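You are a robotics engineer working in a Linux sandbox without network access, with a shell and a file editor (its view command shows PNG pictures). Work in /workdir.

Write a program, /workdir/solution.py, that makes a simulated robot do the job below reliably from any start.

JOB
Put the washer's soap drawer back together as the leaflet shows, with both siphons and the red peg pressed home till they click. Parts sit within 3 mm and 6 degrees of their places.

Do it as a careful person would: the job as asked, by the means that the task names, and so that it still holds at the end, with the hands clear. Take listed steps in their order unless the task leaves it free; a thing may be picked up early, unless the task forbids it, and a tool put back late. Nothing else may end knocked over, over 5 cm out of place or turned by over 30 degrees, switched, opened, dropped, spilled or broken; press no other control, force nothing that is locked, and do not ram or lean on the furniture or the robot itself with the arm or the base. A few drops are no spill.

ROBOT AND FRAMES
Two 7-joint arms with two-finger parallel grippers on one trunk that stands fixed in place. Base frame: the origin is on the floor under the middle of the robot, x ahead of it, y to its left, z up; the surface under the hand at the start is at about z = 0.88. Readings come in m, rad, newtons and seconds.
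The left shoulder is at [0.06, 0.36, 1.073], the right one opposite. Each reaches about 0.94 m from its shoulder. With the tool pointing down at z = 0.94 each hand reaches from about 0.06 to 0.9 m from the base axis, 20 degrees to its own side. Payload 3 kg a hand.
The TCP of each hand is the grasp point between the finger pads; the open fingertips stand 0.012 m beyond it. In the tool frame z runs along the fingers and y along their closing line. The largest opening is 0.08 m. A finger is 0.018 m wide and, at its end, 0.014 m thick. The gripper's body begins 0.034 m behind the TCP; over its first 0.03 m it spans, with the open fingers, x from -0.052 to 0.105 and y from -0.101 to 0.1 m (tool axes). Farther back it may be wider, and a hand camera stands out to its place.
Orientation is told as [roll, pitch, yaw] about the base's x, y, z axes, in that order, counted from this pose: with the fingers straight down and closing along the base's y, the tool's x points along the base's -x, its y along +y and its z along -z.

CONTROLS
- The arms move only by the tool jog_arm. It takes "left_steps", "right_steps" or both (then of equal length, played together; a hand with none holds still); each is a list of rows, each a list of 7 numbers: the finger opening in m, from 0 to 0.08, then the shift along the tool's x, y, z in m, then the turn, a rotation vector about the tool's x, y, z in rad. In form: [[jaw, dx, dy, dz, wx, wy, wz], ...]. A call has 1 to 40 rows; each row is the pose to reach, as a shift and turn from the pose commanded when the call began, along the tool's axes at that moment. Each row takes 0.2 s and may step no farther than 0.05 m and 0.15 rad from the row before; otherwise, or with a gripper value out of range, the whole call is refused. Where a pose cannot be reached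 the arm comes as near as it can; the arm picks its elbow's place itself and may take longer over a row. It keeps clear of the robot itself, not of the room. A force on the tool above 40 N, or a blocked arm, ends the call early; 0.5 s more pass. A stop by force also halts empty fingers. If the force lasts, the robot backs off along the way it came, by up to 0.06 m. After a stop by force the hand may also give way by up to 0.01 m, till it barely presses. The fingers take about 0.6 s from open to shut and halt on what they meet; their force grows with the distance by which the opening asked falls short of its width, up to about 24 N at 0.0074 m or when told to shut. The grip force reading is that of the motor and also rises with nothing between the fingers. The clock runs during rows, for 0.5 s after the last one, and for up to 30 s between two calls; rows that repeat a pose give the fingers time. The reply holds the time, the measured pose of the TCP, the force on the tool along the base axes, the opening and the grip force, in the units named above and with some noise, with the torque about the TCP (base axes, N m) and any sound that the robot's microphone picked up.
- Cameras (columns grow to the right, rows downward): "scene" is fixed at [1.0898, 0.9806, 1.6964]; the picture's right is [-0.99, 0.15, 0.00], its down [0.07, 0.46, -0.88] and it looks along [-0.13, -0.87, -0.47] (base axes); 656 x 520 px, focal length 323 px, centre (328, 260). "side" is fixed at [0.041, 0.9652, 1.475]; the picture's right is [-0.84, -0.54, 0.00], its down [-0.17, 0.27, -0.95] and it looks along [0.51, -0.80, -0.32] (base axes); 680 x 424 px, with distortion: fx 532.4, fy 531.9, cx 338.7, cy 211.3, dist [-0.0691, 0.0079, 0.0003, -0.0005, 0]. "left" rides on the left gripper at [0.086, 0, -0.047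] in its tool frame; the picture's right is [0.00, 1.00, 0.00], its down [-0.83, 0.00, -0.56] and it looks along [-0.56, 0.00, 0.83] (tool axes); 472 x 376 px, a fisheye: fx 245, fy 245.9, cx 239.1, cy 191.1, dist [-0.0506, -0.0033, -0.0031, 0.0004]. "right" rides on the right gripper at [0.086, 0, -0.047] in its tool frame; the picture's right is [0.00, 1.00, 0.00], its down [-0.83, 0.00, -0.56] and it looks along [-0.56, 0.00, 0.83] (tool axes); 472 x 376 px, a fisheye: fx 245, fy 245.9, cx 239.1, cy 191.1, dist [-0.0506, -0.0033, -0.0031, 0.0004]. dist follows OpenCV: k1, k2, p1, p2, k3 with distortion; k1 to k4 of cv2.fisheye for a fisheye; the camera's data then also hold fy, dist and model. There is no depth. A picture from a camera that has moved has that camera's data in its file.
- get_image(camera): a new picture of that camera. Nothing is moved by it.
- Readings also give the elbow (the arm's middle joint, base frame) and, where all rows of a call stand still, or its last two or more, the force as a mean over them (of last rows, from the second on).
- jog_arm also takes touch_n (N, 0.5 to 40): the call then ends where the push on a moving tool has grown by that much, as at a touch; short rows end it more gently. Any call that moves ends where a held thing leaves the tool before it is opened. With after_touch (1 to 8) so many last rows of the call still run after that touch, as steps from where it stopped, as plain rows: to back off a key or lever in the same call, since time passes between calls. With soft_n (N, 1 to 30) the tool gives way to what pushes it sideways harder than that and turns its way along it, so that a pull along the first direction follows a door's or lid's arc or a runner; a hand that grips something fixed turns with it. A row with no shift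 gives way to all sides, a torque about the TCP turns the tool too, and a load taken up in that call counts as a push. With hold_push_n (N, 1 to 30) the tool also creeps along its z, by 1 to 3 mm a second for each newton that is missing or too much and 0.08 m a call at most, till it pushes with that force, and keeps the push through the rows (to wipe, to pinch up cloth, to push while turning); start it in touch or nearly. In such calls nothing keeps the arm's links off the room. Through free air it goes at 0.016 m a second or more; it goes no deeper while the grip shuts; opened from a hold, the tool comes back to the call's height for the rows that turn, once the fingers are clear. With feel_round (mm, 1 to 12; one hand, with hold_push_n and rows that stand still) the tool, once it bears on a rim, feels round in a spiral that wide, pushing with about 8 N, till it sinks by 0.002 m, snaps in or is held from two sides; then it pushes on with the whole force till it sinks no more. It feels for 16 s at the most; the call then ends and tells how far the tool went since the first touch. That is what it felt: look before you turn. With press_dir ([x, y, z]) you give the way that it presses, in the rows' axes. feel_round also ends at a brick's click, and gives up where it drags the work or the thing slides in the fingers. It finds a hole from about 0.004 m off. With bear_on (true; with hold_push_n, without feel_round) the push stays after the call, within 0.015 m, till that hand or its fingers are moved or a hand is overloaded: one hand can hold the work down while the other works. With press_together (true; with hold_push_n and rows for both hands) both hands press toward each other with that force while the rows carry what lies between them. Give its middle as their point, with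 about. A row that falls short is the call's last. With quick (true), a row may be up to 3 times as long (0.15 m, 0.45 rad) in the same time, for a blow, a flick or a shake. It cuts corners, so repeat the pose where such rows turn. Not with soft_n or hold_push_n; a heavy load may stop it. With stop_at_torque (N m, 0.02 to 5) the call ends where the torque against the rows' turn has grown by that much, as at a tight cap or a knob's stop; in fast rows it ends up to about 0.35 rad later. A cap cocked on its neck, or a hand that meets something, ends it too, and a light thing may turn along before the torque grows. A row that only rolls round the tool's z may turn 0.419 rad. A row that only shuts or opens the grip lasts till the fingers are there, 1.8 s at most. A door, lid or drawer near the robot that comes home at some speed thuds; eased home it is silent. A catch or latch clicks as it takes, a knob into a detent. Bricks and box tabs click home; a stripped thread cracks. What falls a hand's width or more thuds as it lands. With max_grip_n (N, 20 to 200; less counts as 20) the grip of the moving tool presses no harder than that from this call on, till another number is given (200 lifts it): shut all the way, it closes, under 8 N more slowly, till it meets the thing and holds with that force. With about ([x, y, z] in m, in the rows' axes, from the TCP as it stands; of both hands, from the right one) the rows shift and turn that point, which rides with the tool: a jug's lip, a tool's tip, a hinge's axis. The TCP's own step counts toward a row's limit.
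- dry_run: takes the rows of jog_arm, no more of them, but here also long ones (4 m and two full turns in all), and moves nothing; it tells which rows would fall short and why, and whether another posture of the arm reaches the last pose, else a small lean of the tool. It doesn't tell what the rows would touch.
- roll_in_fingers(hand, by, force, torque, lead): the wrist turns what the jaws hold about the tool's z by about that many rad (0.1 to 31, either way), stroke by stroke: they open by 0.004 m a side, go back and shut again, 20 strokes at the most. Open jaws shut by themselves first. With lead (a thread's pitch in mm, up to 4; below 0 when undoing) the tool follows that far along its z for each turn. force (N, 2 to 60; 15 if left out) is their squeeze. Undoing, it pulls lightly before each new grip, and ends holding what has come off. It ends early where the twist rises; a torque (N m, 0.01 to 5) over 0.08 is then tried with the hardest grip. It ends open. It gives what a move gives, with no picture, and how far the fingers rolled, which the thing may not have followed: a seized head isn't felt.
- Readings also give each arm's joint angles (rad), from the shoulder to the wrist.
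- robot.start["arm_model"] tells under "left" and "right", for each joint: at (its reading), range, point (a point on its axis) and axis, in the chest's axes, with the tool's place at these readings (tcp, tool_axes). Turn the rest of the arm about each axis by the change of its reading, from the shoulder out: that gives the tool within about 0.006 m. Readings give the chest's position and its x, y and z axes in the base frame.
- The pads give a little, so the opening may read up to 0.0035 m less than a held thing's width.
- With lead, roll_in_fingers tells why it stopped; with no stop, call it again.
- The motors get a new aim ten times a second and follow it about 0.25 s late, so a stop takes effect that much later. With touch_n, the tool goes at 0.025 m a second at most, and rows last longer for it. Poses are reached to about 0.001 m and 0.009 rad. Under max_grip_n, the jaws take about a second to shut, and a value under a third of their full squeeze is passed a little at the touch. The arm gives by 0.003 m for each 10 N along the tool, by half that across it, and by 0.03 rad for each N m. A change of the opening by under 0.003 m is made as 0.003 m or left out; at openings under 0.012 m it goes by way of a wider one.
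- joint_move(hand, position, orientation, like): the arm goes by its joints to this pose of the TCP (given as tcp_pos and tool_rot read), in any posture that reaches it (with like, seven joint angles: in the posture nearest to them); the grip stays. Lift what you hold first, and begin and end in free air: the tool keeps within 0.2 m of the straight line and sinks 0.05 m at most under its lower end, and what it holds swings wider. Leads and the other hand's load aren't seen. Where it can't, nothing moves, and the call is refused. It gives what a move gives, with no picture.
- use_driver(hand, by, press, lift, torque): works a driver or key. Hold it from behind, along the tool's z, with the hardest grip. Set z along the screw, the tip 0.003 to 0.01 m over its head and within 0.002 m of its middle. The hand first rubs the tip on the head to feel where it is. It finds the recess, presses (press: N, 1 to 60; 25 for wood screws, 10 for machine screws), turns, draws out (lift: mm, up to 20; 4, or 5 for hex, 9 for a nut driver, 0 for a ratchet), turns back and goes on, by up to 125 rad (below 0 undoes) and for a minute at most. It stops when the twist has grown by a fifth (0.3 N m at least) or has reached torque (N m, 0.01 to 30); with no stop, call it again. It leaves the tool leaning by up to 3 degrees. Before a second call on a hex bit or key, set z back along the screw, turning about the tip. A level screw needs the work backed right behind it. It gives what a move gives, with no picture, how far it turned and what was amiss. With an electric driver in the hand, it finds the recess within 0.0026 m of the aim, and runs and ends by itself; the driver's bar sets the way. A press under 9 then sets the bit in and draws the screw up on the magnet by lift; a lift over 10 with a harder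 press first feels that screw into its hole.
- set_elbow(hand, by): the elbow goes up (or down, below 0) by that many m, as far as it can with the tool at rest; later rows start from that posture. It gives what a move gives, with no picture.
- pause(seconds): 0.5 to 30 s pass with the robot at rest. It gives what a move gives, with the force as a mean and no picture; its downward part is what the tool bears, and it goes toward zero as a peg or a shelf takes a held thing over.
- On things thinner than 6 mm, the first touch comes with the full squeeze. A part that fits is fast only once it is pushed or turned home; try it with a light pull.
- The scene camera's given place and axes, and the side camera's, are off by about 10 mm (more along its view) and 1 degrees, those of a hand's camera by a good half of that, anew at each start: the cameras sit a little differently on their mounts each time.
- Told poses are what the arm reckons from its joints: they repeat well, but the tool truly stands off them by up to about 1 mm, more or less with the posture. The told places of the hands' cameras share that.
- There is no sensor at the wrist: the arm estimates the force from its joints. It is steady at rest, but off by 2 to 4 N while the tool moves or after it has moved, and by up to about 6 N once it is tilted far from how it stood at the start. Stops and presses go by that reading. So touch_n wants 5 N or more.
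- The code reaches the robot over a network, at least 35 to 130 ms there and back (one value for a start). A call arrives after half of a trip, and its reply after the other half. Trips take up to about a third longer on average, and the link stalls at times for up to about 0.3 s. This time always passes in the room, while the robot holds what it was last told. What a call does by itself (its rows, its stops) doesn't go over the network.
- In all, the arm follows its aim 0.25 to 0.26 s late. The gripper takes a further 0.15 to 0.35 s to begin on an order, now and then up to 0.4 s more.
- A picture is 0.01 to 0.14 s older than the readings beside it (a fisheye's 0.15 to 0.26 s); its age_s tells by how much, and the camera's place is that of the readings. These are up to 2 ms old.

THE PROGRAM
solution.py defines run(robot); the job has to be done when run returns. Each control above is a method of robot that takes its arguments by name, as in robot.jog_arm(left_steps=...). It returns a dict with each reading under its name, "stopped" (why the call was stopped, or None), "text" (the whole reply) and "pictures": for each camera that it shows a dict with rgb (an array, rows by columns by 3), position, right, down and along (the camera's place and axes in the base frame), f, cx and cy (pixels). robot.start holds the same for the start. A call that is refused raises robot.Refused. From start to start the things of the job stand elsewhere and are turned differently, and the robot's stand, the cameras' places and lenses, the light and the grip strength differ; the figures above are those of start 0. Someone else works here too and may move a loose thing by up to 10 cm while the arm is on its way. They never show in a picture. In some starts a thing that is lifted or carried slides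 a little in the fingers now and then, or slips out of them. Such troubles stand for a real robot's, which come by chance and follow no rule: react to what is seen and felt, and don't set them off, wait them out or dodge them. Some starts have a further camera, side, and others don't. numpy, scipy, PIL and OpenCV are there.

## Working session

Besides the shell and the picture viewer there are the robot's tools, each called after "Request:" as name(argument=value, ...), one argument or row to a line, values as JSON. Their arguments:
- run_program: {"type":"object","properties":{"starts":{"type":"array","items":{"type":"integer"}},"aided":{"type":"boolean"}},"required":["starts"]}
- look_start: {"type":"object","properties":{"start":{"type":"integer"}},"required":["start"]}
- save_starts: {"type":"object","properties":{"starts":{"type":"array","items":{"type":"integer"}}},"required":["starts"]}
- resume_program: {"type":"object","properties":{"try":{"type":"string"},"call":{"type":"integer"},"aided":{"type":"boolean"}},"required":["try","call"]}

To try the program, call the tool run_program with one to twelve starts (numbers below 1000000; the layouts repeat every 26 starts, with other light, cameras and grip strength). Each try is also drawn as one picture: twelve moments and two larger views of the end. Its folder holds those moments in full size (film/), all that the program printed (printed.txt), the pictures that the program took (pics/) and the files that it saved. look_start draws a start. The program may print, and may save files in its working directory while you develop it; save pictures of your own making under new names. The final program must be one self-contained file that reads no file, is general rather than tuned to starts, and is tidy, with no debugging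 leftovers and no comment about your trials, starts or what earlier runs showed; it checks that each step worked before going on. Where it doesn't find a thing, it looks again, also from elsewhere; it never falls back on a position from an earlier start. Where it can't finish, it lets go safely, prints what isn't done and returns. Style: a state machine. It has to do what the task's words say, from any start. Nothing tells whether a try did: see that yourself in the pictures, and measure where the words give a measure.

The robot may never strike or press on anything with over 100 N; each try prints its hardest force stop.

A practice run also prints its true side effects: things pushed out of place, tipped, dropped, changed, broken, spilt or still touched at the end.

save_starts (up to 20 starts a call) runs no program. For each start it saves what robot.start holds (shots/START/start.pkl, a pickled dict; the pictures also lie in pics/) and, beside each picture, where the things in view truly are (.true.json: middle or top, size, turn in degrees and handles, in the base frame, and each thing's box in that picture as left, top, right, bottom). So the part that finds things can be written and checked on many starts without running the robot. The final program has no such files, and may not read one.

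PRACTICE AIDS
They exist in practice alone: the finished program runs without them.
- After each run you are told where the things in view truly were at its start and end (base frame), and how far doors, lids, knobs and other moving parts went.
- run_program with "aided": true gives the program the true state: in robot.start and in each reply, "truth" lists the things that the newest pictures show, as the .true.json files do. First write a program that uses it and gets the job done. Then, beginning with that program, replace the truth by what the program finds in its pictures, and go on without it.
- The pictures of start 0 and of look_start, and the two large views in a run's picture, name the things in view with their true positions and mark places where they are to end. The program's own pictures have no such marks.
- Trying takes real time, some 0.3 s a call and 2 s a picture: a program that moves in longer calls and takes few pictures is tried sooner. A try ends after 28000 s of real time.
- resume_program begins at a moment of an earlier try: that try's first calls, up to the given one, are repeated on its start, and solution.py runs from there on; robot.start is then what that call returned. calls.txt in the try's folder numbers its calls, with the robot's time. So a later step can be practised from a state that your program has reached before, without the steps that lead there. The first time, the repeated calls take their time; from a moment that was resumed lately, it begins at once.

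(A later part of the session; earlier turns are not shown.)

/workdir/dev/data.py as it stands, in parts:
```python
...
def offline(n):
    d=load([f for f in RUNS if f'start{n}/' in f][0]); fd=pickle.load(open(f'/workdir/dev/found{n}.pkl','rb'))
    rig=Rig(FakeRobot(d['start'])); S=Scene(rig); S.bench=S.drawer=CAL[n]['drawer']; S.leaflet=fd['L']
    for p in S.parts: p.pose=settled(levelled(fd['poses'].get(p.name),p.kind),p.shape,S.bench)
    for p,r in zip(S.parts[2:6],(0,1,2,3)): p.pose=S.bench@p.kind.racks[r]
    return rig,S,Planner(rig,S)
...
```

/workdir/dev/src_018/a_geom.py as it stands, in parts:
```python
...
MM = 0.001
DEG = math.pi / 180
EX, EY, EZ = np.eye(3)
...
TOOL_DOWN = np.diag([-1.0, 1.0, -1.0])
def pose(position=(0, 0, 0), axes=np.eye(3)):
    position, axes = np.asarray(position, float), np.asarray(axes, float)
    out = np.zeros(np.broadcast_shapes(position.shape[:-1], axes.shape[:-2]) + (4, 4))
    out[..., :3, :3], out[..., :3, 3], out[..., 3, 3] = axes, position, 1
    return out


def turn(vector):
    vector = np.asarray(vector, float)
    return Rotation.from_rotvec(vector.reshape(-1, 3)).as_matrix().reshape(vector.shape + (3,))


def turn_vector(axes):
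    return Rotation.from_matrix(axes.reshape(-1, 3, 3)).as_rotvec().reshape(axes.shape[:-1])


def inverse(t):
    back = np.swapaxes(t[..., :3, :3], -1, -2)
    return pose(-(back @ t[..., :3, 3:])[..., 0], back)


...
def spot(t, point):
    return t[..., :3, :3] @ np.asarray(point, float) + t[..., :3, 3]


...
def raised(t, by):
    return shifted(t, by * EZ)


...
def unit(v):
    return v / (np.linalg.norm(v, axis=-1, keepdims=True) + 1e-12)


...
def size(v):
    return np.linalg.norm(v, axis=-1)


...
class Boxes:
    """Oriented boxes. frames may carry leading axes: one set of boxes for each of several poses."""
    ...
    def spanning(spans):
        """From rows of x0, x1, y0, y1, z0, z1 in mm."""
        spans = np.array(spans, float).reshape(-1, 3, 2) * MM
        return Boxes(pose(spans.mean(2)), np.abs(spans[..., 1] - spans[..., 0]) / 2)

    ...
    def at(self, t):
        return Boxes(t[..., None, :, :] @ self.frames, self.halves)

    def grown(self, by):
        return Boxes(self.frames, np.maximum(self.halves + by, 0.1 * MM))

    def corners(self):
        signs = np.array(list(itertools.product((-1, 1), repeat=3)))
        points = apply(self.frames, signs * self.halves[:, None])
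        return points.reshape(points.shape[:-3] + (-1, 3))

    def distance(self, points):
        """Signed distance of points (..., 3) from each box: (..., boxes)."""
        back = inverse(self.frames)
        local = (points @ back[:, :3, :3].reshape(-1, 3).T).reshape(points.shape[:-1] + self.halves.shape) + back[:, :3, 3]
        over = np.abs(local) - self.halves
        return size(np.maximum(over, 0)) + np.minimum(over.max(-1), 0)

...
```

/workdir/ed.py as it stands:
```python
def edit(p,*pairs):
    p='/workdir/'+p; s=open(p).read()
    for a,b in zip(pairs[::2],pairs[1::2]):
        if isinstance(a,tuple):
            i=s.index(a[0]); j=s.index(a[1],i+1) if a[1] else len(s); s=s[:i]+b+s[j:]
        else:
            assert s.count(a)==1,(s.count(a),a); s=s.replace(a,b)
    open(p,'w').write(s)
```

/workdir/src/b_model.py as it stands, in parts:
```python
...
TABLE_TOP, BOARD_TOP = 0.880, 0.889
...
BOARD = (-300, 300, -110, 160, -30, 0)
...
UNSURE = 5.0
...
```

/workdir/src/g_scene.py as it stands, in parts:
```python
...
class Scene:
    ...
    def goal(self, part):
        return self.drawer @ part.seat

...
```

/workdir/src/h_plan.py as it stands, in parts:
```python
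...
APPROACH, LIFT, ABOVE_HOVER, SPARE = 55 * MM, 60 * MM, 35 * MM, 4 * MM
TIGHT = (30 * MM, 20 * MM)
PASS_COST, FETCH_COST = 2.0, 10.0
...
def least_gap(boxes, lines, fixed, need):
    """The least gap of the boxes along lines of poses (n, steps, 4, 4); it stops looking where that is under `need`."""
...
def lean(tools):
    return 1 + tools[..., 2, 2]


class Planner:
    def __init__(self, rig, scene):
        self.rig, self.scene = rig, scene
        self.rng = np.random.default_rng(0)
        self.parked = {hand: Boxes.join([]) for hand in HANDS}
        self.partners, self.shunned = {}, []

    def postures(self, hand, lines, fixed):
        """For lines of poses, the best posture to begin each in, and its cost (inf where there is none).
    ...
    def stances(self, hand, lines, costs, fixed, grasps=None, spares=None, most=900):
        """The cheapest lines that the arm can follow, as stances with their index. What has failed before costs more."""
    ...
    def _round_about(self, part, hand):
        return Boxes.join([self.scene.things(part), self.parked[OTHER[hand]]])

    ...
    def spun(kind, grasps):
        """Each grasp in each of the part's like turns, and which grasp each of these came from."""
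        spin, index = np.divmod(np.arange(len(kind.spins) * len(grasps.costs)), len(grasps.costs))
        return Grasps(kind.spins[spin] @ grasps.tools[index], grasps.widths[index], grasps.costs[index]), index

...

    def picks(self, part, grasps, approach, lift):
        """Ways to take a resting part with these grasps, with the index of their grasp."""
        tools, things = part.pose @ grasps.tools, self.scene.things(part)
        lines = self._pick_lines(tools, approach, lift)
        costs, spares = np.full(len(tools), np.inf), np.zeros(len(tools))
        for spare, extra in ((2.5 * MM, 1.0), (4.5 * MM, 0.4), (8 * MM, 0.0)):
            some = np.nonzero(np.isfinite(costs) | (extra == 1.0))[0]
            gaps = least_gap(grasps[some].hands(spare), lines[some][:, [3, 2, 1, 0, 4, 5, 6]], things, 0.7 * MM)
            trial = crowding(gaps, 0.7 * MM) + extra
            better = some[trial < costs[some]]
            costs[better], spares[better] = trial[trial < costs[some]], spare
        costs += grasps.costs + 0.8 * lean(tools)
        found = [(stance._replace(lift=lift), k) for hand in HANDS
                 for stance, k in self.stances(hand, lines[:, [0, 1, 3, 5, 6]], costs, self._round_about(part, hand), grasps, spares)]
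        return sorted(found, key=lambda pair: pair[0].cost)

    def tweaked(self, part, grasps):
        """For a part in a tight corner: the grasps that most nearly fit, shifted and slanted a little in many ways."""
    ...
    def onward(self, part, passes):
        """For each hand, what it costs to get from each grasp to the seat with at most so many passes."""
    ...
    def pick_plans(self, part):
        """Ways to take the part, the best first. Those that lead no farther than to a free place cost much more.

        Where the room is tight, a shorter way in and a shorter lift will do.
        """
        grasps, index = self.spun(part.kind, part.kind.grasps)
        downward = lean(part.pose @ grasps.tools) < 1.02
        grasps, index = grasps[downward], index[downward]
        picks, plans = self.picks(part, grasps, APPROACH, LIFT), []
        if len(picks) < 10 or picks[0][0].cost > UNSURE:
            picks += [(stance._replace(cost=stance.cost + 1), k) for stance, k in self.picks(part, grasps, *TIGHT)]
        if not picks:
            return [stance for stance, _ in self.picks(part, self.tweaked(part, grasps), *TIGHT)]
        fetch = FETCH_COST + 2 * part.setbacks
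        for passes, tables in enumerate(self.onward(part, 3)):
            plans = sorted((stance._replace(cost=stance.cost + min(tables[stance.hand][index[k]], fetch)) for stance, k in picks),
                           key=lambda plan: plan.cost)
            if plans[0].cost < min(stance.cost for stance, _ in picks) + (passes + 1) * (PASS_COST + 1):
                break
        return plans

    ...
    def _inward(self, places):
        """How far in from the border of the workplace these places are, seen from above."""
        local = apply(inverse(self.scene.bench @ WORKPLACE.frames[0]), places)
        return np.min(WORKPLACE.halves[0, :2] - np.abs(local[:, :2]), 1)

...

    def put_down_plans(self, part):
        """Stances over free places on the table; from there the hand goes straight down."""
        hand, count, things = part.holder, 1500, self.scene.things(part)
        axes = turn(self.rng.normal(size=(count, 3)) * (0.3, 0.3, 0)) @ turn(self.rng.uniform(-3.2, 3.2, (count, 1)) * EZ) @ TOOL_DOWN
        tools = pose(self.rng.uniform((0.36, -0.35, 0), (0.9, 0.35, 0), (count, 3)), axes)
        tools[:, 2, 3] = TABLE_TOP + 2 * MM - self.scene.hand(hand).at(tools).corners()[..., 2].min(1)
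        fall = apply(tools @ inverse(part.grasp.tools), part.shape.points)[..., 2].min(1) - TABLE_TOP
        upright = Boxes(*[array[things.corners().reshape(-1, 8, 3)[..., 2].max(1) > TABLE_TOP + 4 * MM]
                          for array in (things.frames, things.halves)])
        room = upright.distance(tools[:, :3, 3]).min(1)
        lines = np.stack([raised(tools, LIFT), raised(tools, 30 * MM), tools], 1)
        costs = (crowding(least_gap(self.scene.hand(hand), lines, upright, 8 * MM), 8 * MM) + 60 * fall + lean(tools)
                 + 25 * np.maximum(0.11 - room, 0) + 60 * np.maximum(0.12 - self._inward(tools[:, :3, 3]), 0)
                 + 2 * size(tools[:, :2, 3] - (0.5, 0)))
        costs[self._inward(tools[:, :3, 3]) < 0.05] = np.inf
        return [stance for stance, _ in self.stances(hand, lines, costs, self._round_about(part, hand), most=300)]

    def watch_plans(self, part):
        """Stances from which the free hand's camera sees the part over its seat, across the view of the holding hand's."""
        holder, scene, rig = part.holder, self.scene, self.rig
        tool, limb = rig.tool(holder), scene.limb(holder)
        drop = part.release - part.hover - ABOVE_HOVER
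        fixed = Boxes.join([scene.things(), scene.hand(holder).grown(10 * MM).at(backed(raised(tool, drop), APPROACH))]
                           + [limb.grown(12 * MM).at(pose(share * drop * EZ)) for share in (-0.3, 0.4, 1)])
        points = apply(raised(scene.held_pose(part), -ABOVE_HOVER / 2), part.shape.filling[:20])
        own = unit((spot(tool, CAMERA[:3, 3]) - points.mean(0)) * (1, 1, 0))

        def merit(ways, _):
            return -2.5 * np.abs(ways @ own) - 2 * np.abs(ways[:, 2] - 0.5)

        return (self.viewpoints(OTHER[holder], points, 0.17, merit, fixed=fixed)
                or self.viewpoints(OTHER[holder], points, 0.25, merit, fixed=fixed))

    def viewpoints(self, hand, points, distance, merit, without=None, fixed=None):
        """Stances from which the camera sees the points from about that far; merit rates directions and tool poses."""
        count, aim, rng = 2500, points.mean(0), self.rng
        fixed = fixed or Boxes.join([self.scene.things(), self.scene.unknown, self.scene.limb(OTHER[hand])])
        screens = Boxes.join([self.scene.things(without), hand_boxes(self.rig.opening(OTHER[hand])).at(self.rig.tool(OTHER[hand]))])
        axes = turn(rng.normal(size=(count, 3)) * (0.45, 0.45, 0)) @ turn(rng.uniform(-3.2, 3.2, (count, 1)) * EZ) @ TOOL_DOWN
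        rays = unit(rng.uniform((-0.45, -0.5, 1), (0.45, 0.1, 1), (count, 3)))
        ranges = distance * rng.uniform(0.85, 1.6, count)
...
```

```bash
cd /workdir && cat > /tmp/e4.py <<'EOF'
from ed import edit
edit('src/h_plan.py',
'''class Planner:''','''def at_rest(axes, kind):
    """The nearest ways (n, 3, 3) for a part to lie or stand level."""
    up = axes[:, 2]
    nearest = np.sign(up) * (np.abs(up) == np.abs(up).max(1, keepdims=True))
    if kind.round:
        nearest = np.where(np.abs(up[:, 2:]) > 0.71, nearest, unit(up * (1, 1, 0)))
    across = np.cross(nearest, up)
    return axes @ turn(unit(across) * np.arcsin(size(across))[:, None])


class Planner:''',
'''    def picks(self, part, grasps, approach, lift):
        """Ways to take a resting part with these grasps, with the index of their grasp."""
        tools, things = part.pose @ grasps.tools, self.scene.things(part)
''','''    def picks(self, part, t, grasps, approach=APPROACH, lift=LIFT):
        """Ways to take a part that rests at pose t with these grasps, with the index of their grasp."""
        tools, things = t @ grasps.tools, self.scene.things(part)
''',
'self.picks(part, grasps, APPROACH, LIFT), []','self.picks(part, part.pose, grasps), []',
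'self.picks(part, grasps, *TIGHT)','self.picks(part, part.pose, grasps, *TIGHT)',
'self.picks(part, self.tweaked(','self.picks(part, part.pose, self.tweaked(',
('    def put_down_plans','    def watch_plans'),'''    def put_down_plans(self, part):
        """Stances over free places on the bench; from there the hand goes straight down.

        If it is sure how the part will come to rest, places from which it is easily got to its seat come first.
        """
        hand, count, things, hold = part.holder, 6000, self.scene.things(part), part.grasp.tools
        axes = turn(self.rng.normal(size=(count, 3)) * (0.3, 0.3, 0)) @ turn(self.rng.uniform(-3.2, 3.2, (count, 1)) * EZ) @ TOOL_DOWN
        level = at_rest(axes @ hold[:3, :3].T, part.kind)
        axes[::2] = level[::2] @ hold[:3, :3]
        tools = pose(self.rng.uniform((0.36, -0.35, 0), (0.9, 0.35, 0), (count, 3)), axes)
        off_board = Boxes.spanning([BOARD]).grown(EZ).at(self.scene.bench).distance(tools[:, :3, 3] + BOARD_TOP * EZ)[:, 0]
        ground = np.where(off_board < 0, BOARD_TOP, TABLE_TOP)
        tools[:, 2, 3] = ground + 2 * MM - self.scene.hand(hand).at(tools).corners()[..., 2].min(1)
        poses, inward = tools @ inverse(hold), self._inward(tools[:, :3, 3])
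        fall = part.shape.solid.at(poses).corners()[..., 2].min(1) - ground
        upright = Boxes(*[array[things.corners().reshape(-1, 8, 3)[..., 2].max(1) > BOARD_TOP + 3 * MM]
                          for array in (things.frames, things.halves)])
        lines = np.stack([raised(tools, LIFT), raised(tools, 30 * MM), tools], 1)
        costs = (60 * fall + lean(tools) + 2 * size(tools[:, :2, 3] - (0.5, 0)) + 60 * np.maximum(0.12 - inward, 0)
                 + 25 * np.maximum(0.11 - upright.distance(tools[:, :3, 3]).min(1), 0) + 20 * np.maximum(0.06 - np.abs(off_board), 0)
                 + 2 * size(turn_vector(level.transpose(0, 2, 1) @ poses[:, :3, :3])))
        for fixed, need in ((upright, 8 * MM), (things, MM)):
            costs[(least_gap(self.scene.hand(hand), lines, fixed, need) < need) | (inward < 0.05)] = np.inf
        plans = []
        for stance, k in self.stances(hand, lines, costs, self._round_about(part, hand)):
            if len(plans) < 10 and all(size((stance.tool - other.tool)[:2, 3]) > 0.05 for other, _ in plans):
                plans.append((stance, raised(pose(poses[k, :3, 3], level[k]), 2 * MM - fall[k])))
        if part.grasp.costs < UNSURE:
            *_, tables = self.onward(part, 2)
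            plans.sort(key=lambda plan: plan[0].cost + self._prospect(part, plan[1], tables))
        return [stance for stance, _ in plans]

    def _prospect(self, part, t, tables):
        """What it would cost to get the part to its seat from resting at pose t."""
        grasps, index = self.spun(part.kind, part.kind.grasps)
        useful = (lean(t @ grasps.tools) < 0.6) & np.isfinite(np.minimum(*tables.values()))[index]
        return min([stance.cost + tables[stance.hand][index[useful][k]] for stance, k in self.picks(part, t, grasps[useful])]
                   + [2 * FETCH_COST])

''')
EOF
python /tmp/e4.py && cd dev && cat > t_put.py <<'EOF'
exec(open('data.py').read())
for a in sys.argv[1:]:
    n,idx=map(int,a.split(':')); rig,S,PL=offline(n)
    for p in S.parts[:idx]: p.pose=S.goal(p)
    p=S.parts[idx]; s=a
    for rep in range(3):
        b=PL.pick_plans(p)[0]; p.holder,p.grasp=b.hand,b.grasp; s+=f' pick {b.hand[0]}{b.cost:.1f}/{math.acos(1-lean(b.tool))/DEG:.0f}'
        if b.cost<FETCH_COST+2*p.setbacks and b.grasp.costs<UNSURE: break
        t0=time.time(); pl=PL.put_down_plans(p)
        if not pl: s+=' NOPUT'; break
        t=raised(pl[0].tool,-LIFT)@inverse(b.grasp.tools); p.pose=pose(t[:3,3],at_rest(t[None,:3,:3],p.kind)[0]); p.holder=None; p.setbacks+=1
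        s+=f' put{len(pl)} c{pl[0].cost:.1f} {spot(inverse(S.bench)@t,p.shape.middle)*1e3} axis{t[2,2]:.2f} t{time.time()-t0:.0f}'
    print(s,flush=True)
EOF
export OMP_NUM_THREADS=1; python t_put.py 21:1 21:0 21:8 > o1.txt 2>&1 & python t_put.py 8:0 8:1 15:1 3:9 > o2.txt 2>&1; wait; cat o1.txt o2.txt
```

```text
21:1 pick r10.1/15 put10 c3.2 [ 47.54 130.9   22.27] axis1.00 t35 pick l0.8/15
21:0 pick r16.2/16 put10 c2.7 [-272.59  116.88   11.78] axis0.00 t5 pick r7.6/6
21:8 pick r11.5/30 put10 c3.6 [ 47.74 130.22  17.19] axis-0.95 t17 pick l6.5/0
8:0 pick l12.8/3 put10 c0.3 [  54.58 -182.4     3.23] axis-0.00 t21 pick r4.9/3
8:1 pick l6.0/41 put10 c0.2 [   0.74 -176.24    3.41] axis-0.00 t7 pick r4.9/6
15:1 pick r10.8/1 put10 c0.2 [ -53.2  -200.75    2.58] axis-0.00 t19 pick r4.4/45
3:9 pick r7.5/26 put10 c0.3 [  10.4  -223.72    8.95] axis-0.00 t7 pick l4.6/45
```

```bash
cd /workdir && ls && wc -l src/*.py && cat build.py && cat dev/h_short.py
```

```text
at.sh
build.py
dev
ed.py
lg.sh
pics
rect.py
runs
sheet.py
shots
solution.py
src
start0
tab.py
v
   247 src/a_geom.py
   219 src/b_model.py
   191 src/c_view.py
   307 src/d_find.py
   176 src/e_arm.py
   137 src/f_rig.py
   266 src/g_scene.py
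   332 src/h_plan.py
    87 src/i_move.py
   394 src/j_job.py
  2356 total
"""python build.py [final | hook file]"""
import glob,sys,re
src=''.join(open(f).read() for f in sorted(glob.glob('/workdir/src/*.py')))
if sys.argv[1:]!=['final']:
    job=src[src.index('class Job:'):]
    states=sorted(set(re.findall(r'self\.(\w+)\b(?!\()',job))&set(re.findall(r'def (\w+)\(self\):',job)))+['finish']
    hook=open(sys.argv[1]).read() if sys.argv[1:] else 'def HOOK(job): job.run()\n'
    src+=f'\nSTATES={states}\n'+open('/workdir/dev/tail.py').read()+hook
open('/workdir/solution.py','w').write(src); compile(src,'s','exec'); print(len(src.splitlines()),'lines')
def HOOK(job):
    job.MOST_SETBACKS=6; job.run()
```

```bash
cd /workdir && python build.py dev/h_short.py && cat dev/tail.py && cat lg.sh at.sh
```

```text
2451 lines


# ======================= development logging (not in the final file) =======================
import pickle, time, traceback
np.set_printoptions(precision=1, suppress=True, linewidth=200)
class _L:
    f=None; calls=0; pics=[]; truth={}; job=None; t0=0; ev=[]; hist=[]
def _log(*a):
    print(f'[{_L.calls}]',*a,file=_L.f); _L.f.flush()
def _d(a,b):
    d=difference(a,b); return f'{d[:3]*1e3} {d[3:]/DEG}'
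def _note(r):
    t=r.get('truth')
    for x in (t if isinstance(t,list) else (t or {}).get('things',[])): 
        _L.truth.setdefault(x['name'],[]); _L.truth[x['name']]=[y for y in _L.truth[x['name']] if y['call']==_L.calls]+[dict(x,call=_L.calls)]
def _err(part):
    if part.pose is None: return 'none'
    ts=_L.truth.get('divider' if 'divider' in part.name else part.name)
    if not ts: return ''
    c=spot(part.pose,(part.shape.points.min(0)+part.shape.points.max(0))/2); t=min(ts,key=lambda t:size(c-t['centre']))
    return f"err {(c-t['centre'])*1e3} tilt {math.acos(np.clip(part.pose[2,2],-1,1))/DEG:.0f}/{t['tilt']}"+('' if t['call']==_L.calls else ' (old)')
def _wrap(cls,name,after=None,before=None):
    f=getattr(cls,name)
    def g(self,*a,**k):
        t=time.process_time(); b=before(self,*a,**k) if before else None; r=f(self,*a,**k)
        if after: after(self,r,b,time.process_time()-t,*a,**k)
        return r
    g.__name__=name; setattr(cls,name,g)
class _Robot:
    def __init__(s,r): s._r=r; s.start=r.start; s.Refused=r.Refused; _note(r.start)
    def __getattr__(s,n):
        f=getattr(s._r,n)
        def g(**k):
            _L.calls+=1
            try: r=f(**k)
            except s.Refused as e: _log('REFUSED',n,str(e)[:200]); raise
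            _note(r)
            extra={a:b for a,b in r.items() if not a.startswith(('left','right','chest')) and a not in('stopped','text','clock','pictures','truth','head pan, tilt','stops so far')}
            if n=='jog_arm':
                h='left' if 'left_steps' in k else 'right'; rows=k[h+'_steps']
                _log('   jog',h[0],len(rows),np.array(rows[-1][:4])*1e3,{a:b for a,b in k.items() if 'steps' not in a and a!='press_dir'} or '','F',np.array(r[h+'_contact_force']),'w%.1f g%.0f'%(r[h+'_gripper_width']*1e3,r[h+'_finger_force']),'z%.1f'%((r[h+'_tcp_pos'][2]-BOARD_TOP)*1e3),r['stopped'] or '',extra or '')
            elif n!='get_image' and (r['stopped'] or extra): _log('  ',n,r['stopped'],extra)
            elif n=='joint_move':
                e=np.abs(np.array(r[k['hand']+'_joint angles'])-k['like']).max()
                if e>.15: _log('   joint_move posture off %.2f'%e)
            return r
        return g
def _ev(kind,part,views):
    _L.ev.append(dict(call=_L.calls,kind=kind,name=part.name,pose=part.pose,views=[(v.call,v.hand,v.frame) for v in views]))
def _pic(self,v,b,t,hand): v.call=_L.calls; _L.pics.append([v.call,v.hand,v.frame,v.told,v.hides.frames.astype(np.float32),v.hides.halves.astype(np.float32)]); v.rec=_L.pics[-1]
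_wrap(Rig,'picture',_pic)
_wrap(Scene,'register',lambda s,r,b,t,v,*a:(v.rec.__setitem__(2,v.frame),setattr(v,'drawer_fit',r)))
_wrap(Scene,'look',lambda s,v,b,t,h,**k:_log('  look',h[0],'n%d s%.2f'%(v.drawer_fit.count,v.drawer_fit.support),'drift',difference(s.rig.told(h),s.rig.tool(h))[:3]*1e3,'dr',difference(s.bench,s.drawer)[[0,1,5]]*(1e3,1e3,1/DEG)))
_wrap(Scene,'search',lambda s,r,b,t,p:(_log('  search',p.name,'merit %.2f bore %.0f'%(r,p.bore),_err(p),'t%.0f'%t),_ev('search',p,s.views)))
_wrap(Scene,'confirm',lambda s,r,b,t,p,v:(_log('  confirm',r,_d(b,p.pose),'bore %.0f'%p.bore,_err(p)),_ev('confirm',p,[v])),lambda s,p,v:p.pose)
_wrap(Scene,'measure_hold',lambda s,r,b,t,p,v:(_log('  hold merit %.2f'%r,len(v),'shift',_d(np.eye(4),inverse(p.grasp.tools)@b),'bore %.0f'%p.bore,_err(p)),_ev('hold',p,v)),lambda s,p,v:p.grasp.tools)
_wrap(Scene,'fit_at_seat',lambda s,r,b,t,p:(_log('  seatfit',p.name,'merit %.2f'%r[1],_d(s.goal(p),r[0]),'proud %.1f'%(s.proud(p,r[0])*1e3))))
_wrap(Scene,'find_at_seat',lambda s,r,b,t,p:(_log('  seated',r,_err(p)),_ev('seated',p,s.views)))
def _st(x): return f'{x.hand[0]} c{x.cost:.1f} lean{math.acos(min(1,1-lean(x.tool)))/DEG:.0f}'+(f' w{x.grasp.widths*1e3:.0f} at{x.grasp.tools[:3,3]*1e3}' if x.grasp is not None else '')
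for _n in ('pick_plans','place_plans','press_plans','put_down_plans','watch_plans'):
    _wrap(Planner,_n,lambda s,r,b,t,p,_n=_n:_log('  '+_n,len(r),_st(r[0]) if r else '','t%.0f'%t))
_wrap(Mover,'go',lambda s,r,b,t,st,**k:(r is None or t>3 or r is not st[0]) and _log('  go',len(st),r and _st(r),'t%.0f'%t))
def _state(name):
    f=getattr(Job,name)
    def g(self):
        _log('STATE',name,self.part.name if self.part else '','clock %.0f cpu %.0f wall %.0f'%(self.rig.reply['clock'],time.process_time(),time.time()-_L.t0))
        _L.hist.append((_L.calls,name,self.part and self.part.name))
        S=self.scene; _L.snaps[_L.calls,name]=pickle.dumps(dict(parts=[(p.pose,p.bore,p.holder,p.grasp and (p.grasp.tools,p.grasp.widths,p.grasp.costs),p.clicked,p.done) for p in S.parts],part=self.part and S.parts.index(self.part),
            scene=(S.bench,S.drawer,S.leaflet,S.white),rig=(self.rig.order,self.rig.mount,self.rig.drift),reply={k:v for k,v in self.rig.reply.items() if k!='pictures'}))
        try: return f(self)
        except Setback as e: _log('SETBACK',e); raise
    g.__name__=name; setattr(Job,name,g)
_L.snaps={}
for _n in STATES: _state(_n)
def run(robot):
    _L.f=open('log.txt','w'); _L.t0=time.time(); R=_Robot(robot); res=globals().get('RESUME')
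    if res:
        L=pickle.load(open(f'/workdir/runs/{res[0]}/log.pkl','rb')); R.start=L['start']; _L.calls=res[1]
    job=_L.job=Job(R)
    if res:
        s=pickle.loads(L['snaps'][[k for k in L['snaps'] if k[0]==res[1]][-1]]); S=job.scene
        S.bench,S.drawer,S.leaflet,S.white=s['scene']; S.sure=True; job.rig.order,job.rig.mount,job.rig.drift=s['rig']; job.rig.reply=robot.start
        for p,x in zip(S.parts,s['parts']):
            p.pose,p.bore,p.holder,g,p.clicked,p.done=x; p.grasp=g and Grasps(*g); p.known_hold=g and g[0]
        job.part=None if s['part'] is None else S.parts[s['part']]
        _log('resumed; pose mismatch',[float(size(np.array(s['reply'][h+'_tcp_pos'])-robot.start[h+'_tcp_pos'])) for h in HANDS])
    try: HOOK(job)
    except Exception: traceback.print_exc(limit=-3); _log(traceback.format_exc())
    v=_L.pics[0] if _L.pics else None
    pickle.dump(dict(ev=_L.ev,snaps=_L.snaps,hist=_L.hist,start={k:v for k,v in R.start.items() if k!='pictures'},pics=_L.pics),open('log.pkl','wb'))
    print('calls',_L.calls,'pics',len(_L.pics),'clock %.0f cpu %.0f wall %.0f'%(job.rig.reply['clock'],time.process_time(),time.time()-_L.t0))
#!/bin/bash
# lg.sh run from to : condensed log
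awk -v a=$2 -v b=$3 '{n=substr($1,2)+0} n>=a&&n<=b' runs/$1/log.txt | sed -E 's/\{"(left|right) joints allow[^]]*\](, )?//; s/ +/ /g; s/\[ /[/g; s/ \]/]/g; s/\{.touch_n.: ([0-9]+)\}/T\1/; s/the commanded pose.*//; s/ clock.*//; s/-0\. /0 /g; s/\. / /g; s/\.\]/]/g; s/ \}$//; s/stopped in row ([0-9]+) \((left|right) hand\): the force on the tool changed by as much as was asked/TOUCH@\1/; s/\{.stops so far[^}]*\}//' | sed -E "s/ ?\{.head pan[^]]*\](, )?(.stops so far.*)?\}?//" | grep -vE "pause None$|joint_move None$" | grep -vE "${4:-^$}" | cut -c1-170
#!/bin/bash
# at.sh run pattern nth before after [exclude]
c=$(grep -E "$2" runs/$1/log.txt | sed -n ${3}p | sed -E 's/^\[([0-9]+)\].*/\1/'); ./lg.sh $1 $((c-$4)) $((c+$5)) "${6:-look|joint_move None}"
```

```bash
cd /workdir && cat src/j_job.py
```

```text
# ---------------------------------------------------------------------------
# The job, as a state machine: each state does one step, checks it, and returns the next state
# ---------------------------------------------------------------------------

def cloud(middle, halves):
    return middle + np.array(list(itertools.product((-1, 1), repeat=3))) * halves


class Job:
    MOST_SETBACKS = 9

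    def __init__(self, robot):
        self.rig = Rig(robot)
        self.scene = Scene(self.rig)
        self.planner = Planner(self.rig, self.scene)
        self.mover = Mover(self.rig, self.scene, self.planner)
        self.calibration, self.part = None, None
        self.setbacks, self.moves, self.checks = 0, 0, 0

    def run(self):
        state = self.find_drawer
        while state:
            try:
                state = state()
            except Setback as setback:
                print(f"{self.part.name if self.part else 'looking round'}: {setback}")
                self.setbacks += 1
                state = self.recover if self.setbacks < 40 else None
        self.finish()

    # Getting to know the bench

    def find_drawer(self):
        rig, scene, views = self.rig, self.scene, []
        for hand in HANDS:
            rig.slide(hand, raised(rig.tool(hand), 1.28 - rig.tool(hand)[2, 3]), 0.04)
        shift = self.planner.rng.normal(size=3) * (0.05, 0.04, 0) * min(self.setbacks, 1)
        for hand in HANDS:
            self.mover.park(OTHER[hand])
            tool = pose(shift + (0.55, 0.2 * SIDE[hand], 1.26), TOOL_DOWN)
            found = self.planner.stances(hand, tool[None, None], np.zeros(1), scene.things())
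            if self.mover.go([stance for stance, _ in found]):
                views.append(rig.picture(hand))
        fits = find_drawer(views) if views else []
        if not any(fit.support > 0.55 for fit in fits):
            raise Setback("the drawer is not to be seen")
        self.calibration = Calibration(max(fits, key=lambda fit: fit.support).pose)
        for view, fit in zip(views, fits):
            if fit.support > 0.5:
                self.calibration.add(view, fit)
        scene.views = views
        scene.place_drawer(self.calibration.drawer, sure=False)
        return self.calibrate

    def calibrate(self):
        rig, scene, calibration = self.rig, self.scene, self.calibration
        for hand in HANDS:
            self.mover.park(OTHER[hand])
            turns, misses = [], 0

            def merit(ways, tools):
                news = [size(turn_vector(tools[:, :3, :3] @ axes.T)) for axes in turns] + [np.full(len(tools), 1.1)]
                return 2 * np.min(news, 0) + 2 * from_above(ways, 0.8)

            while len(turns) < 5 and misses < 4:
                rig.mount.update(calibration.mounts)
                view = fit = None
                if self.mover.go(self.planner.viewpoints(hand, apply(scene.drawer, cloud(0.05 * EZ, (0.1, 0.06, 0))), 0.22, merit)):
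                    view = rig.picture(hand)
                    fit = fit_drawer(view, calibration.drawer, [5 * MM, 11 * MM, 18 * MM])
                if fit is None or fit.support < 0.6:
                    misses += 1
                    continue
                if fit_drawer(view, fit.pose @ ABOUT_TURN, []).support > fit.support + 0.02 and not scene.sure:
                    raise Setback("the drawer lies the other way round")
                calibration.add(view, fit)
                scene.place_drawer(calibration.drawer, sure=True)
                scene.views.append(view)
                turns.append(rig.tool(hand)[:3, :3])
            if len(turns) < 3:
                raise Setback(f"the {hand} camera does not show the drawer well")
        rig.mount.update(calibration.mounts)
        scene.settle_views()
        return self.survey

    def survey(self):
        """Looks over the bench, and wider if something is still missing."""
        scene = self.scene
        near = [(-0.23, 0.03), (0.23, 0.03)] + [(0, 0.03)] * (not scene.views)
        for places in (near, [(0, -0.22), (0, 0.13), (-0.3, -0.2), (0.3, -0.2), (-0.35, 0.1), (0.35, 0.1)]):
            for x, y in places:
                self.mover.look_round(apply(scene.bench, cloud((x, y, 0.03), (0.08, 0.07, 0))), 0.23, 3 if places is near else 2)
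            scene.search_all()
            if all(part.pose is not None for part in scene.parts if part is self.part or not self.part):
                break
        scene.unknown = None
        return self.choose

    # One part after the other

    def choose(self):
        waiting = [part for part in self.scene.parts if not part.done and part.setbacks < self.MOST_SETBACKS]
        self.part, self.moves = waiting[0] if waiting else None, 0
        return self.inspect if waiting else self.check_all

    def inspect(self):
        """Finds the part in close pictures from two sides; for a siphon, from toward its ends till one shows the bore."""
        part, scene = self.part, self.scene
        for attempt in range(3):
            if part.pose is None:
                break
            before, end_on = part.pose, (2 + 3 * attempt) * part.kind.bored
            self.mover.look_round(apply(before, part.shape.filling[:12]), 0.12 + part.shape.radius, 2,
                                  lambda ways: end_on * np.abs(ways @ before[:3, 2]), part)
            scene.search(part)
            if part.pose is not None and apart(part.pose, before, part.kind)[0] < 0.04:
                if part.clicked or (scene.proud(part, part.pose) < np.inf and part.presses < 3):
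                    return self.verify
                if attempt or not part.kind.bored or part.bore > 8:
                    return self.pick
        part.setbacks += 1
        scene.views = []
        return self.survey

    def pick(self):
        part, rig = self.part, self.rig
        plans = self.planner.pick_plans(part)
        if not plans:
            part.setbacks += 2
            raise Setback("there is no room for a hand to take it")
        for hand in (plans[0].hand, OTHER[plans[0].hand]):
            own, plan = [plan for plan in plans if plan.hand == hand], None
            if own:
                self.mover.park(OTHER[hand])
                rig.grip(hand, max(plan.grasp.openings(plan.spare) for plan in own[:3]))
                plan = self.mover.go(own)
            if plan:
                break
        else:
            raise Setback("no free way leads to it")
        self.close_on(plan)
        rig.slide(hand, raised(rig.tool(hand), 16 * MM), 3 * MM, touch_n=20)
        rig.slide(hand, raised(rig.tool(hand), plan.lift - 16 * MM), 8 * MM)
        return self.hold

    def close_on(self, plan):
        """From its stance, a hand closes in on the part, looking as it goes, and grips it."""
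        part, rig, scene, hand, grasp = self.part, self.rig, self.scene, plan.hand, plan.grasp
        opening, axis = grasp.openings(plan.spare), part.pose[:3, 2]
        rig.grip(hand, opening)
        for back in (None, 18 * MM):
            if back:
                rig.slide(hand, backed(part.pose @ grasp.tools, back), 5 * MM, touch_n=TOUCH)
            if not scene.confirm(part, scene.look(hand)) or part.pose[:3, 2] @ axis < 0:
                raise Setback("it does not lie as it seemed to")
        goal = part.pose @ grasp.tools
        rig.slide(hand, backed(goal, 16 * MM), 2 * MM, touch_n=TOUCH)
        rig.line(hand, goal, 2 * MM, touch_n=TOUCH)
        if not rig.near(hand, goal, 3 * MM):
            raise Setback("the fingers met something on the way in")
        if not part.holder and np.ptp(apply(part.pose, part.shape.points)[:, 2]) < 7 * MM:
            rig.push(hand, -EZ, 3 * MM, 4)
        width = rig.grip(hand, 0)
        if not (width > 0.3 * grasp.widths if grasp.costs >= UNSURE else abs(width + 0.8 * MM - grasp.widths) < 2.2 * MM + 0.03 * width):
            rig.grip(hand, opening)
            raise Setback(f"the fingers shut to {width / MM:.1f} mm instead of {grasp.widths / MM:.1f} mm")
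        scene.take(part, hand, grasp)

    def check_grip(self):
        if not self.scene.holds(self.part):
            raise Setback("it has slipped out of the fingers")

    def look_at_hold(self, with_both):
        """Measures how the part sits in the fingers. Returns the merit of that, and whether it has slid."""
        part, scene, before = self.part, self.scene, self.part.grasp.tools
        views = [scene.look(part.holder)] + ([scene.look(OTHER[part.holder], follow=False)] if with_both else [])
        self.check_grip()
        merit = scene.measure_hold(part, views)
        distance, angle = apart(inverse(before), inverse(part.grasp.tools), part.kind)
        return merit, distance > 3.5 * MM or angle > 7 * DEG

    def hold_is_unchanged(self, with_both):
        merit, slid = self.look_at_hold(with_both)
        if merit < 0.8:
            raise Setback("it is not in the fingers as it should be")
        return not slid

    def hold(self):
        """With the part in a hand: to its seat if this hold allows that, else to the other hand, else onto the table."""
        part, mover = self.part, self.mover
        self.moves += 1
        self.check_grip()
        if part.grasp.costs >= UNSURE or self.moves > 7 or part.misfits > 1 or part.setbacks >= self.MOST_SETBACKS:
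            return self.put_down
        merit, slid = self.look_at_hold(False)
        if slid or merit < 1.1:
            self.hold_is_unchanged(mover.go(self.planner.watch_plans(part)) is not None)
        mover.park(OTHER[part.holder])
        stance = mover.go(self.planner.place_plans(part))
        if stance is None:
            return self.hand_over
        part.relabel(stance.grasp.tools @ inverse(part.grasp.tools))
        return self.insert

    def hand_over(self):
        part, rig, mover = self.part, self.rig, self.mover
        giver, taker = part.holder, OTHER[part.holder]
        for giving, taking in itertools.islice(self.planner.pass_plans(part), 8):
            rig.grip(taker, taking.grasp.openings(taking.spare))
            if mover.go([giving]) and mover.go([taking]):
                break
        else:
            return self.put_down
        if not self.hold_is_unchanged(True):
            return self.hold
        given = part.grasp
        self.close_on(taking)
        goal = backed(rig.tool(giver), APPROACH)
        for spare in (SPARE, 2 * SPARE):
            rig.grip(giver, given.openings(spare))
            if not rig.line(giver, goal, 4 * MM, touch_n=TOUCH):
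                return self.hold
        raise Setback("the first hand does not come free")

    def put_down(self):
        part, rig, scene = self.part, self.rig, self.scene
        hand = part.holder
        self.mover.park(OTHER[hand])
        if self.mover.go(self.planner.put_down_plans(part)) is None:
            raise Setback("there is no free place to put it down")
        self.check_grip()
        start = rig.tool(hand)
        if not rig.line(hand, raised(start, 20 * MM - LIFT), 5 * MM, touch_n=TOUCH):
            rig.line(hand, raised(start, -LIFT - 2 * MM), 1.2 * MM, touch_n=TOUCH)
        rig.grip(hand, rig.opening(hand) + 20 * MM)
        scene.let_go(part)
        part.setbacks, part.misfits = part.setbacks + 1, 0
        rig.slide(hand, raised(rig.tool(hand), LIFT), 5 * MM)
        return self.choose

    def over_seat(self, height):
        """The tool's pose that holds the part so high over its seat."""
        return raised(self.scene.goal(self.part) @ self.part.grasp.tools, height)

    def height(self):
        return self.rig.tool(self.part.holder)[2, 3] - self.over_seat(0)[2, 3]

    def insert(self):
        """Aims by what both hands' cameras show; where the part does not go in, it aims anew."""
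        part, rig = self.part, self.rig
        watched = self.mover.go(self.planner.watch_plans(part)) is not None
        if not self.hold_is_unchanged(watched):
            return self.hold
        for reach in (3 * MM, 3 * MM, 5 * MM):
            rig.slide(part.holder, self.over_seat(part.hover), 5 * MM, touch_n=TOUCH)
            if not self.hold_is_unchanged(watched):
                self.mover.withdraw(part.holder)
                return self.hold
            if self.lower(reach) or self.sticks():
                return self.release
        part.misfits += 1
        raise Setback("it does not go into its place")

    def lower(self, reach):
        """Lowers the part into its guide, feeling round where it meets something. Tells whether it went in."""
        part, rig, hand = self.part, self.rig, self.part.holder
        rig.heard_click()
        if not any(rig.line(hand, self.over_seat(part.entry + height), 2.5 * MM, np.inf, touch_n=TOUCH)
                   for height in (5 * MM, 3 * MM, 1.5 * MM)):
            rig.line(hand, self.over_seat(part.release - 1.5 * MM), 1.5 * MM, 3 * MM, touch_n=TOUCH)
        self.check_grip()
        if self.height() > part.inside:
            rig.feel_down(hand, 12 if part.clicks else 8, reach)
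            self.check_grip()
            if self.height() > part.release + 1.5 * MM:
                rig.line(hand, raised(rig.tool(hand), part.release - 1.5 * MM - self.height()), 1.5 * MM, 3 * MM, touch_n=TOUCH)
        part.clicked = rig.heard_click() and part.clicks
        return part.clicked or self.height() < part.inside

    def sticks(self):
        """Raises the part a little. If the light drawer comes along, the part is in after all and goes down again."""
        rig, hand = self.rig, self.part.holder
        before = [self.scene.look(camera, follow=False) for camera in HANDS]
        start = rig.tool(hand)
        rig.line(hand, raised(start, 6 * MM), 2 * MM, touch_n=15)
        if not any(self.scene.look(view.hand, follow=False).support < 0.55 * view.support for view in before):
            return False
        rig.line(hand, start, 2 * MM, touch_n=TOUCH)
        return True

    def release(self):
        part, rig, scene, hand = self.part, self.rig, self.scene, self.part.holder
        way_out = np.array([backed(rig.tool(hand), share * APPROACH) for share in (0, 0.25, 0.5, 1)])
        spare = next((spare for spare in (12 * MM, 8 * MM, 6 * MM)
                      if part.grasp.hands(spare).at(way_out).gap(scene.things(part)).min() > 1.5 * MM), SPARE)
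        rig.grip(hand, part.grasp.openings(spare))
        scene.let_go(part)
        part.presses = part.misfits = 0
        rig.slide(hand, way_out[-1], 4 * MM)
        if part.clicks and rig.grip(hand, 0) > 3 * MM:
            part.holder = hand
            raise Setback("it has come along with the fingers")
        return self.press if part.clicks else self.verify

    def press(self):
        """The shut fingertips push the part down its guide: firmly if it has to click, else lightly."""
        part, rig, scene = self.part, self.rig, self.scene
        part.presses += 1
        plans = self.planner.press_plans(part)
        hand = plans[0].hand if plans else HANDS[0]
        self.mover.park(OTHER[hand])
        rig.grip(hand, 0)
        stance = self.mover.go([plan for plan in plans if plan.hand == hand])
        if stance is None:
            raise Setback("no hand gets over it to press it")
        scene.look(hand)
        height = np.clip(scene.proud(part, part.pose), 0, part.entry)
        rig.heard_click()
        rig.line(hand, raised(stance.tool, height + 4 * MM - APPROACH), 3 * MM, 0.5 * MM, touch_n=TOUCH)
        rig.push(hand, -EZ, rig.tool(hand)[2, 3] - stance.tool[2, 3] + APPROACH + 5 * MM, 29 if part.clicks else 10)
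        part.clicked |= rig.heard_click() and part.clicks
        rig.slide(hand, stance.tool, 6 * MM)
        scene.views = []
        return self.verify

    def is_seen_in_seat(self, part):
        scene = self.scene
        top = apply(scene.goal(part), part.shape.points[np.argsort(part.shape.points[:, 2])[-12:]])
        face = scene.drawer[:3, 0] * (not part.kind.round)
        for _ in range(2):
            self.mover.look_round(top, 0.17, 2, lambda ways: 1.5 * np.abs(ways @ face), part)
            if scene.find_at_seat(part):
                return True
        return False

    def verify(self):
        """A part that clicks is home once it has clicked; any other has to be seen in its seat."""
        part, scene = self.part, self.scene
        if not part.clicked and not self.is_seen_in_seat(part):
            raise Setback("it does not sit in its place")
        if part.clicked if part.clicks else scene.is_home(part):
            part.done, part.pose = True, scene.goal(part)
            self.planner.shunned = []
            return self.choose
        if part.presses < 3:
            return self.press
        raise Setback("it does not go home")

    def check_all(self):
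        """A last look over the drawer. A part that close pictures don't show in its seat either is done again."""
        scene = self.scene
        self.checks, scene.views = self.checks + 1, []
        self.mover.look_round(apply(scene.drawer, cloud(0.05 * EZ, (0.11, 0.05, 0))), 0.2, 3)
        doubtful = [part for part in scene.parts if part.done and not part.clicks and not scene.find_at_seat(part)]
        for part in doubtful:
            part.done = self.is_seen_in_seat(part)
        for part in scene.parts:
            if part.done:
                part.pose = scene.goal(part)
        return self.choose if not all(part.done for part in doubtful) and self.checks < 3 else None

    def recover(self):
        part, scene = self.part, self.scene
        self.planner.shunned += self.mover.latest
        if part and part.holder and not scene.holds(part):
            self.rig.grip(part.holder, 0.03)
            scene.lose(part)
        for hand in sorted(HANDS, key=lambda hand: scene.load(hand) is not None):
            self.mover.withdraw(hand)
        if not scene.white:
            scene.bench = None
            return self.find_drawer
        if part is None:
            return self.survey
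        part.setbacks += 1
        scene.views = []
        return self.hold if part.holder else self.choose

    def finish(self):
        """Puts down what a hand still holds, takes both hands away, and tells how far the job got."""
        steps = [self.put_down] * bool(self.part and self.part.holder)
        for step in steps + [functools.partial(move, hand) for move in (self.mover.withdraw, self.mover.park) for hand in HANDS]:
            try:
                step()
            except Setback as setback:
                print(setback)
        missing = [part.name for part in self.scene.parts if not part.done]
        print("Not done: " + ", ".join(missing) if missing else "The drawer is together.")


def run(robot):
    Job(robot).run()
```

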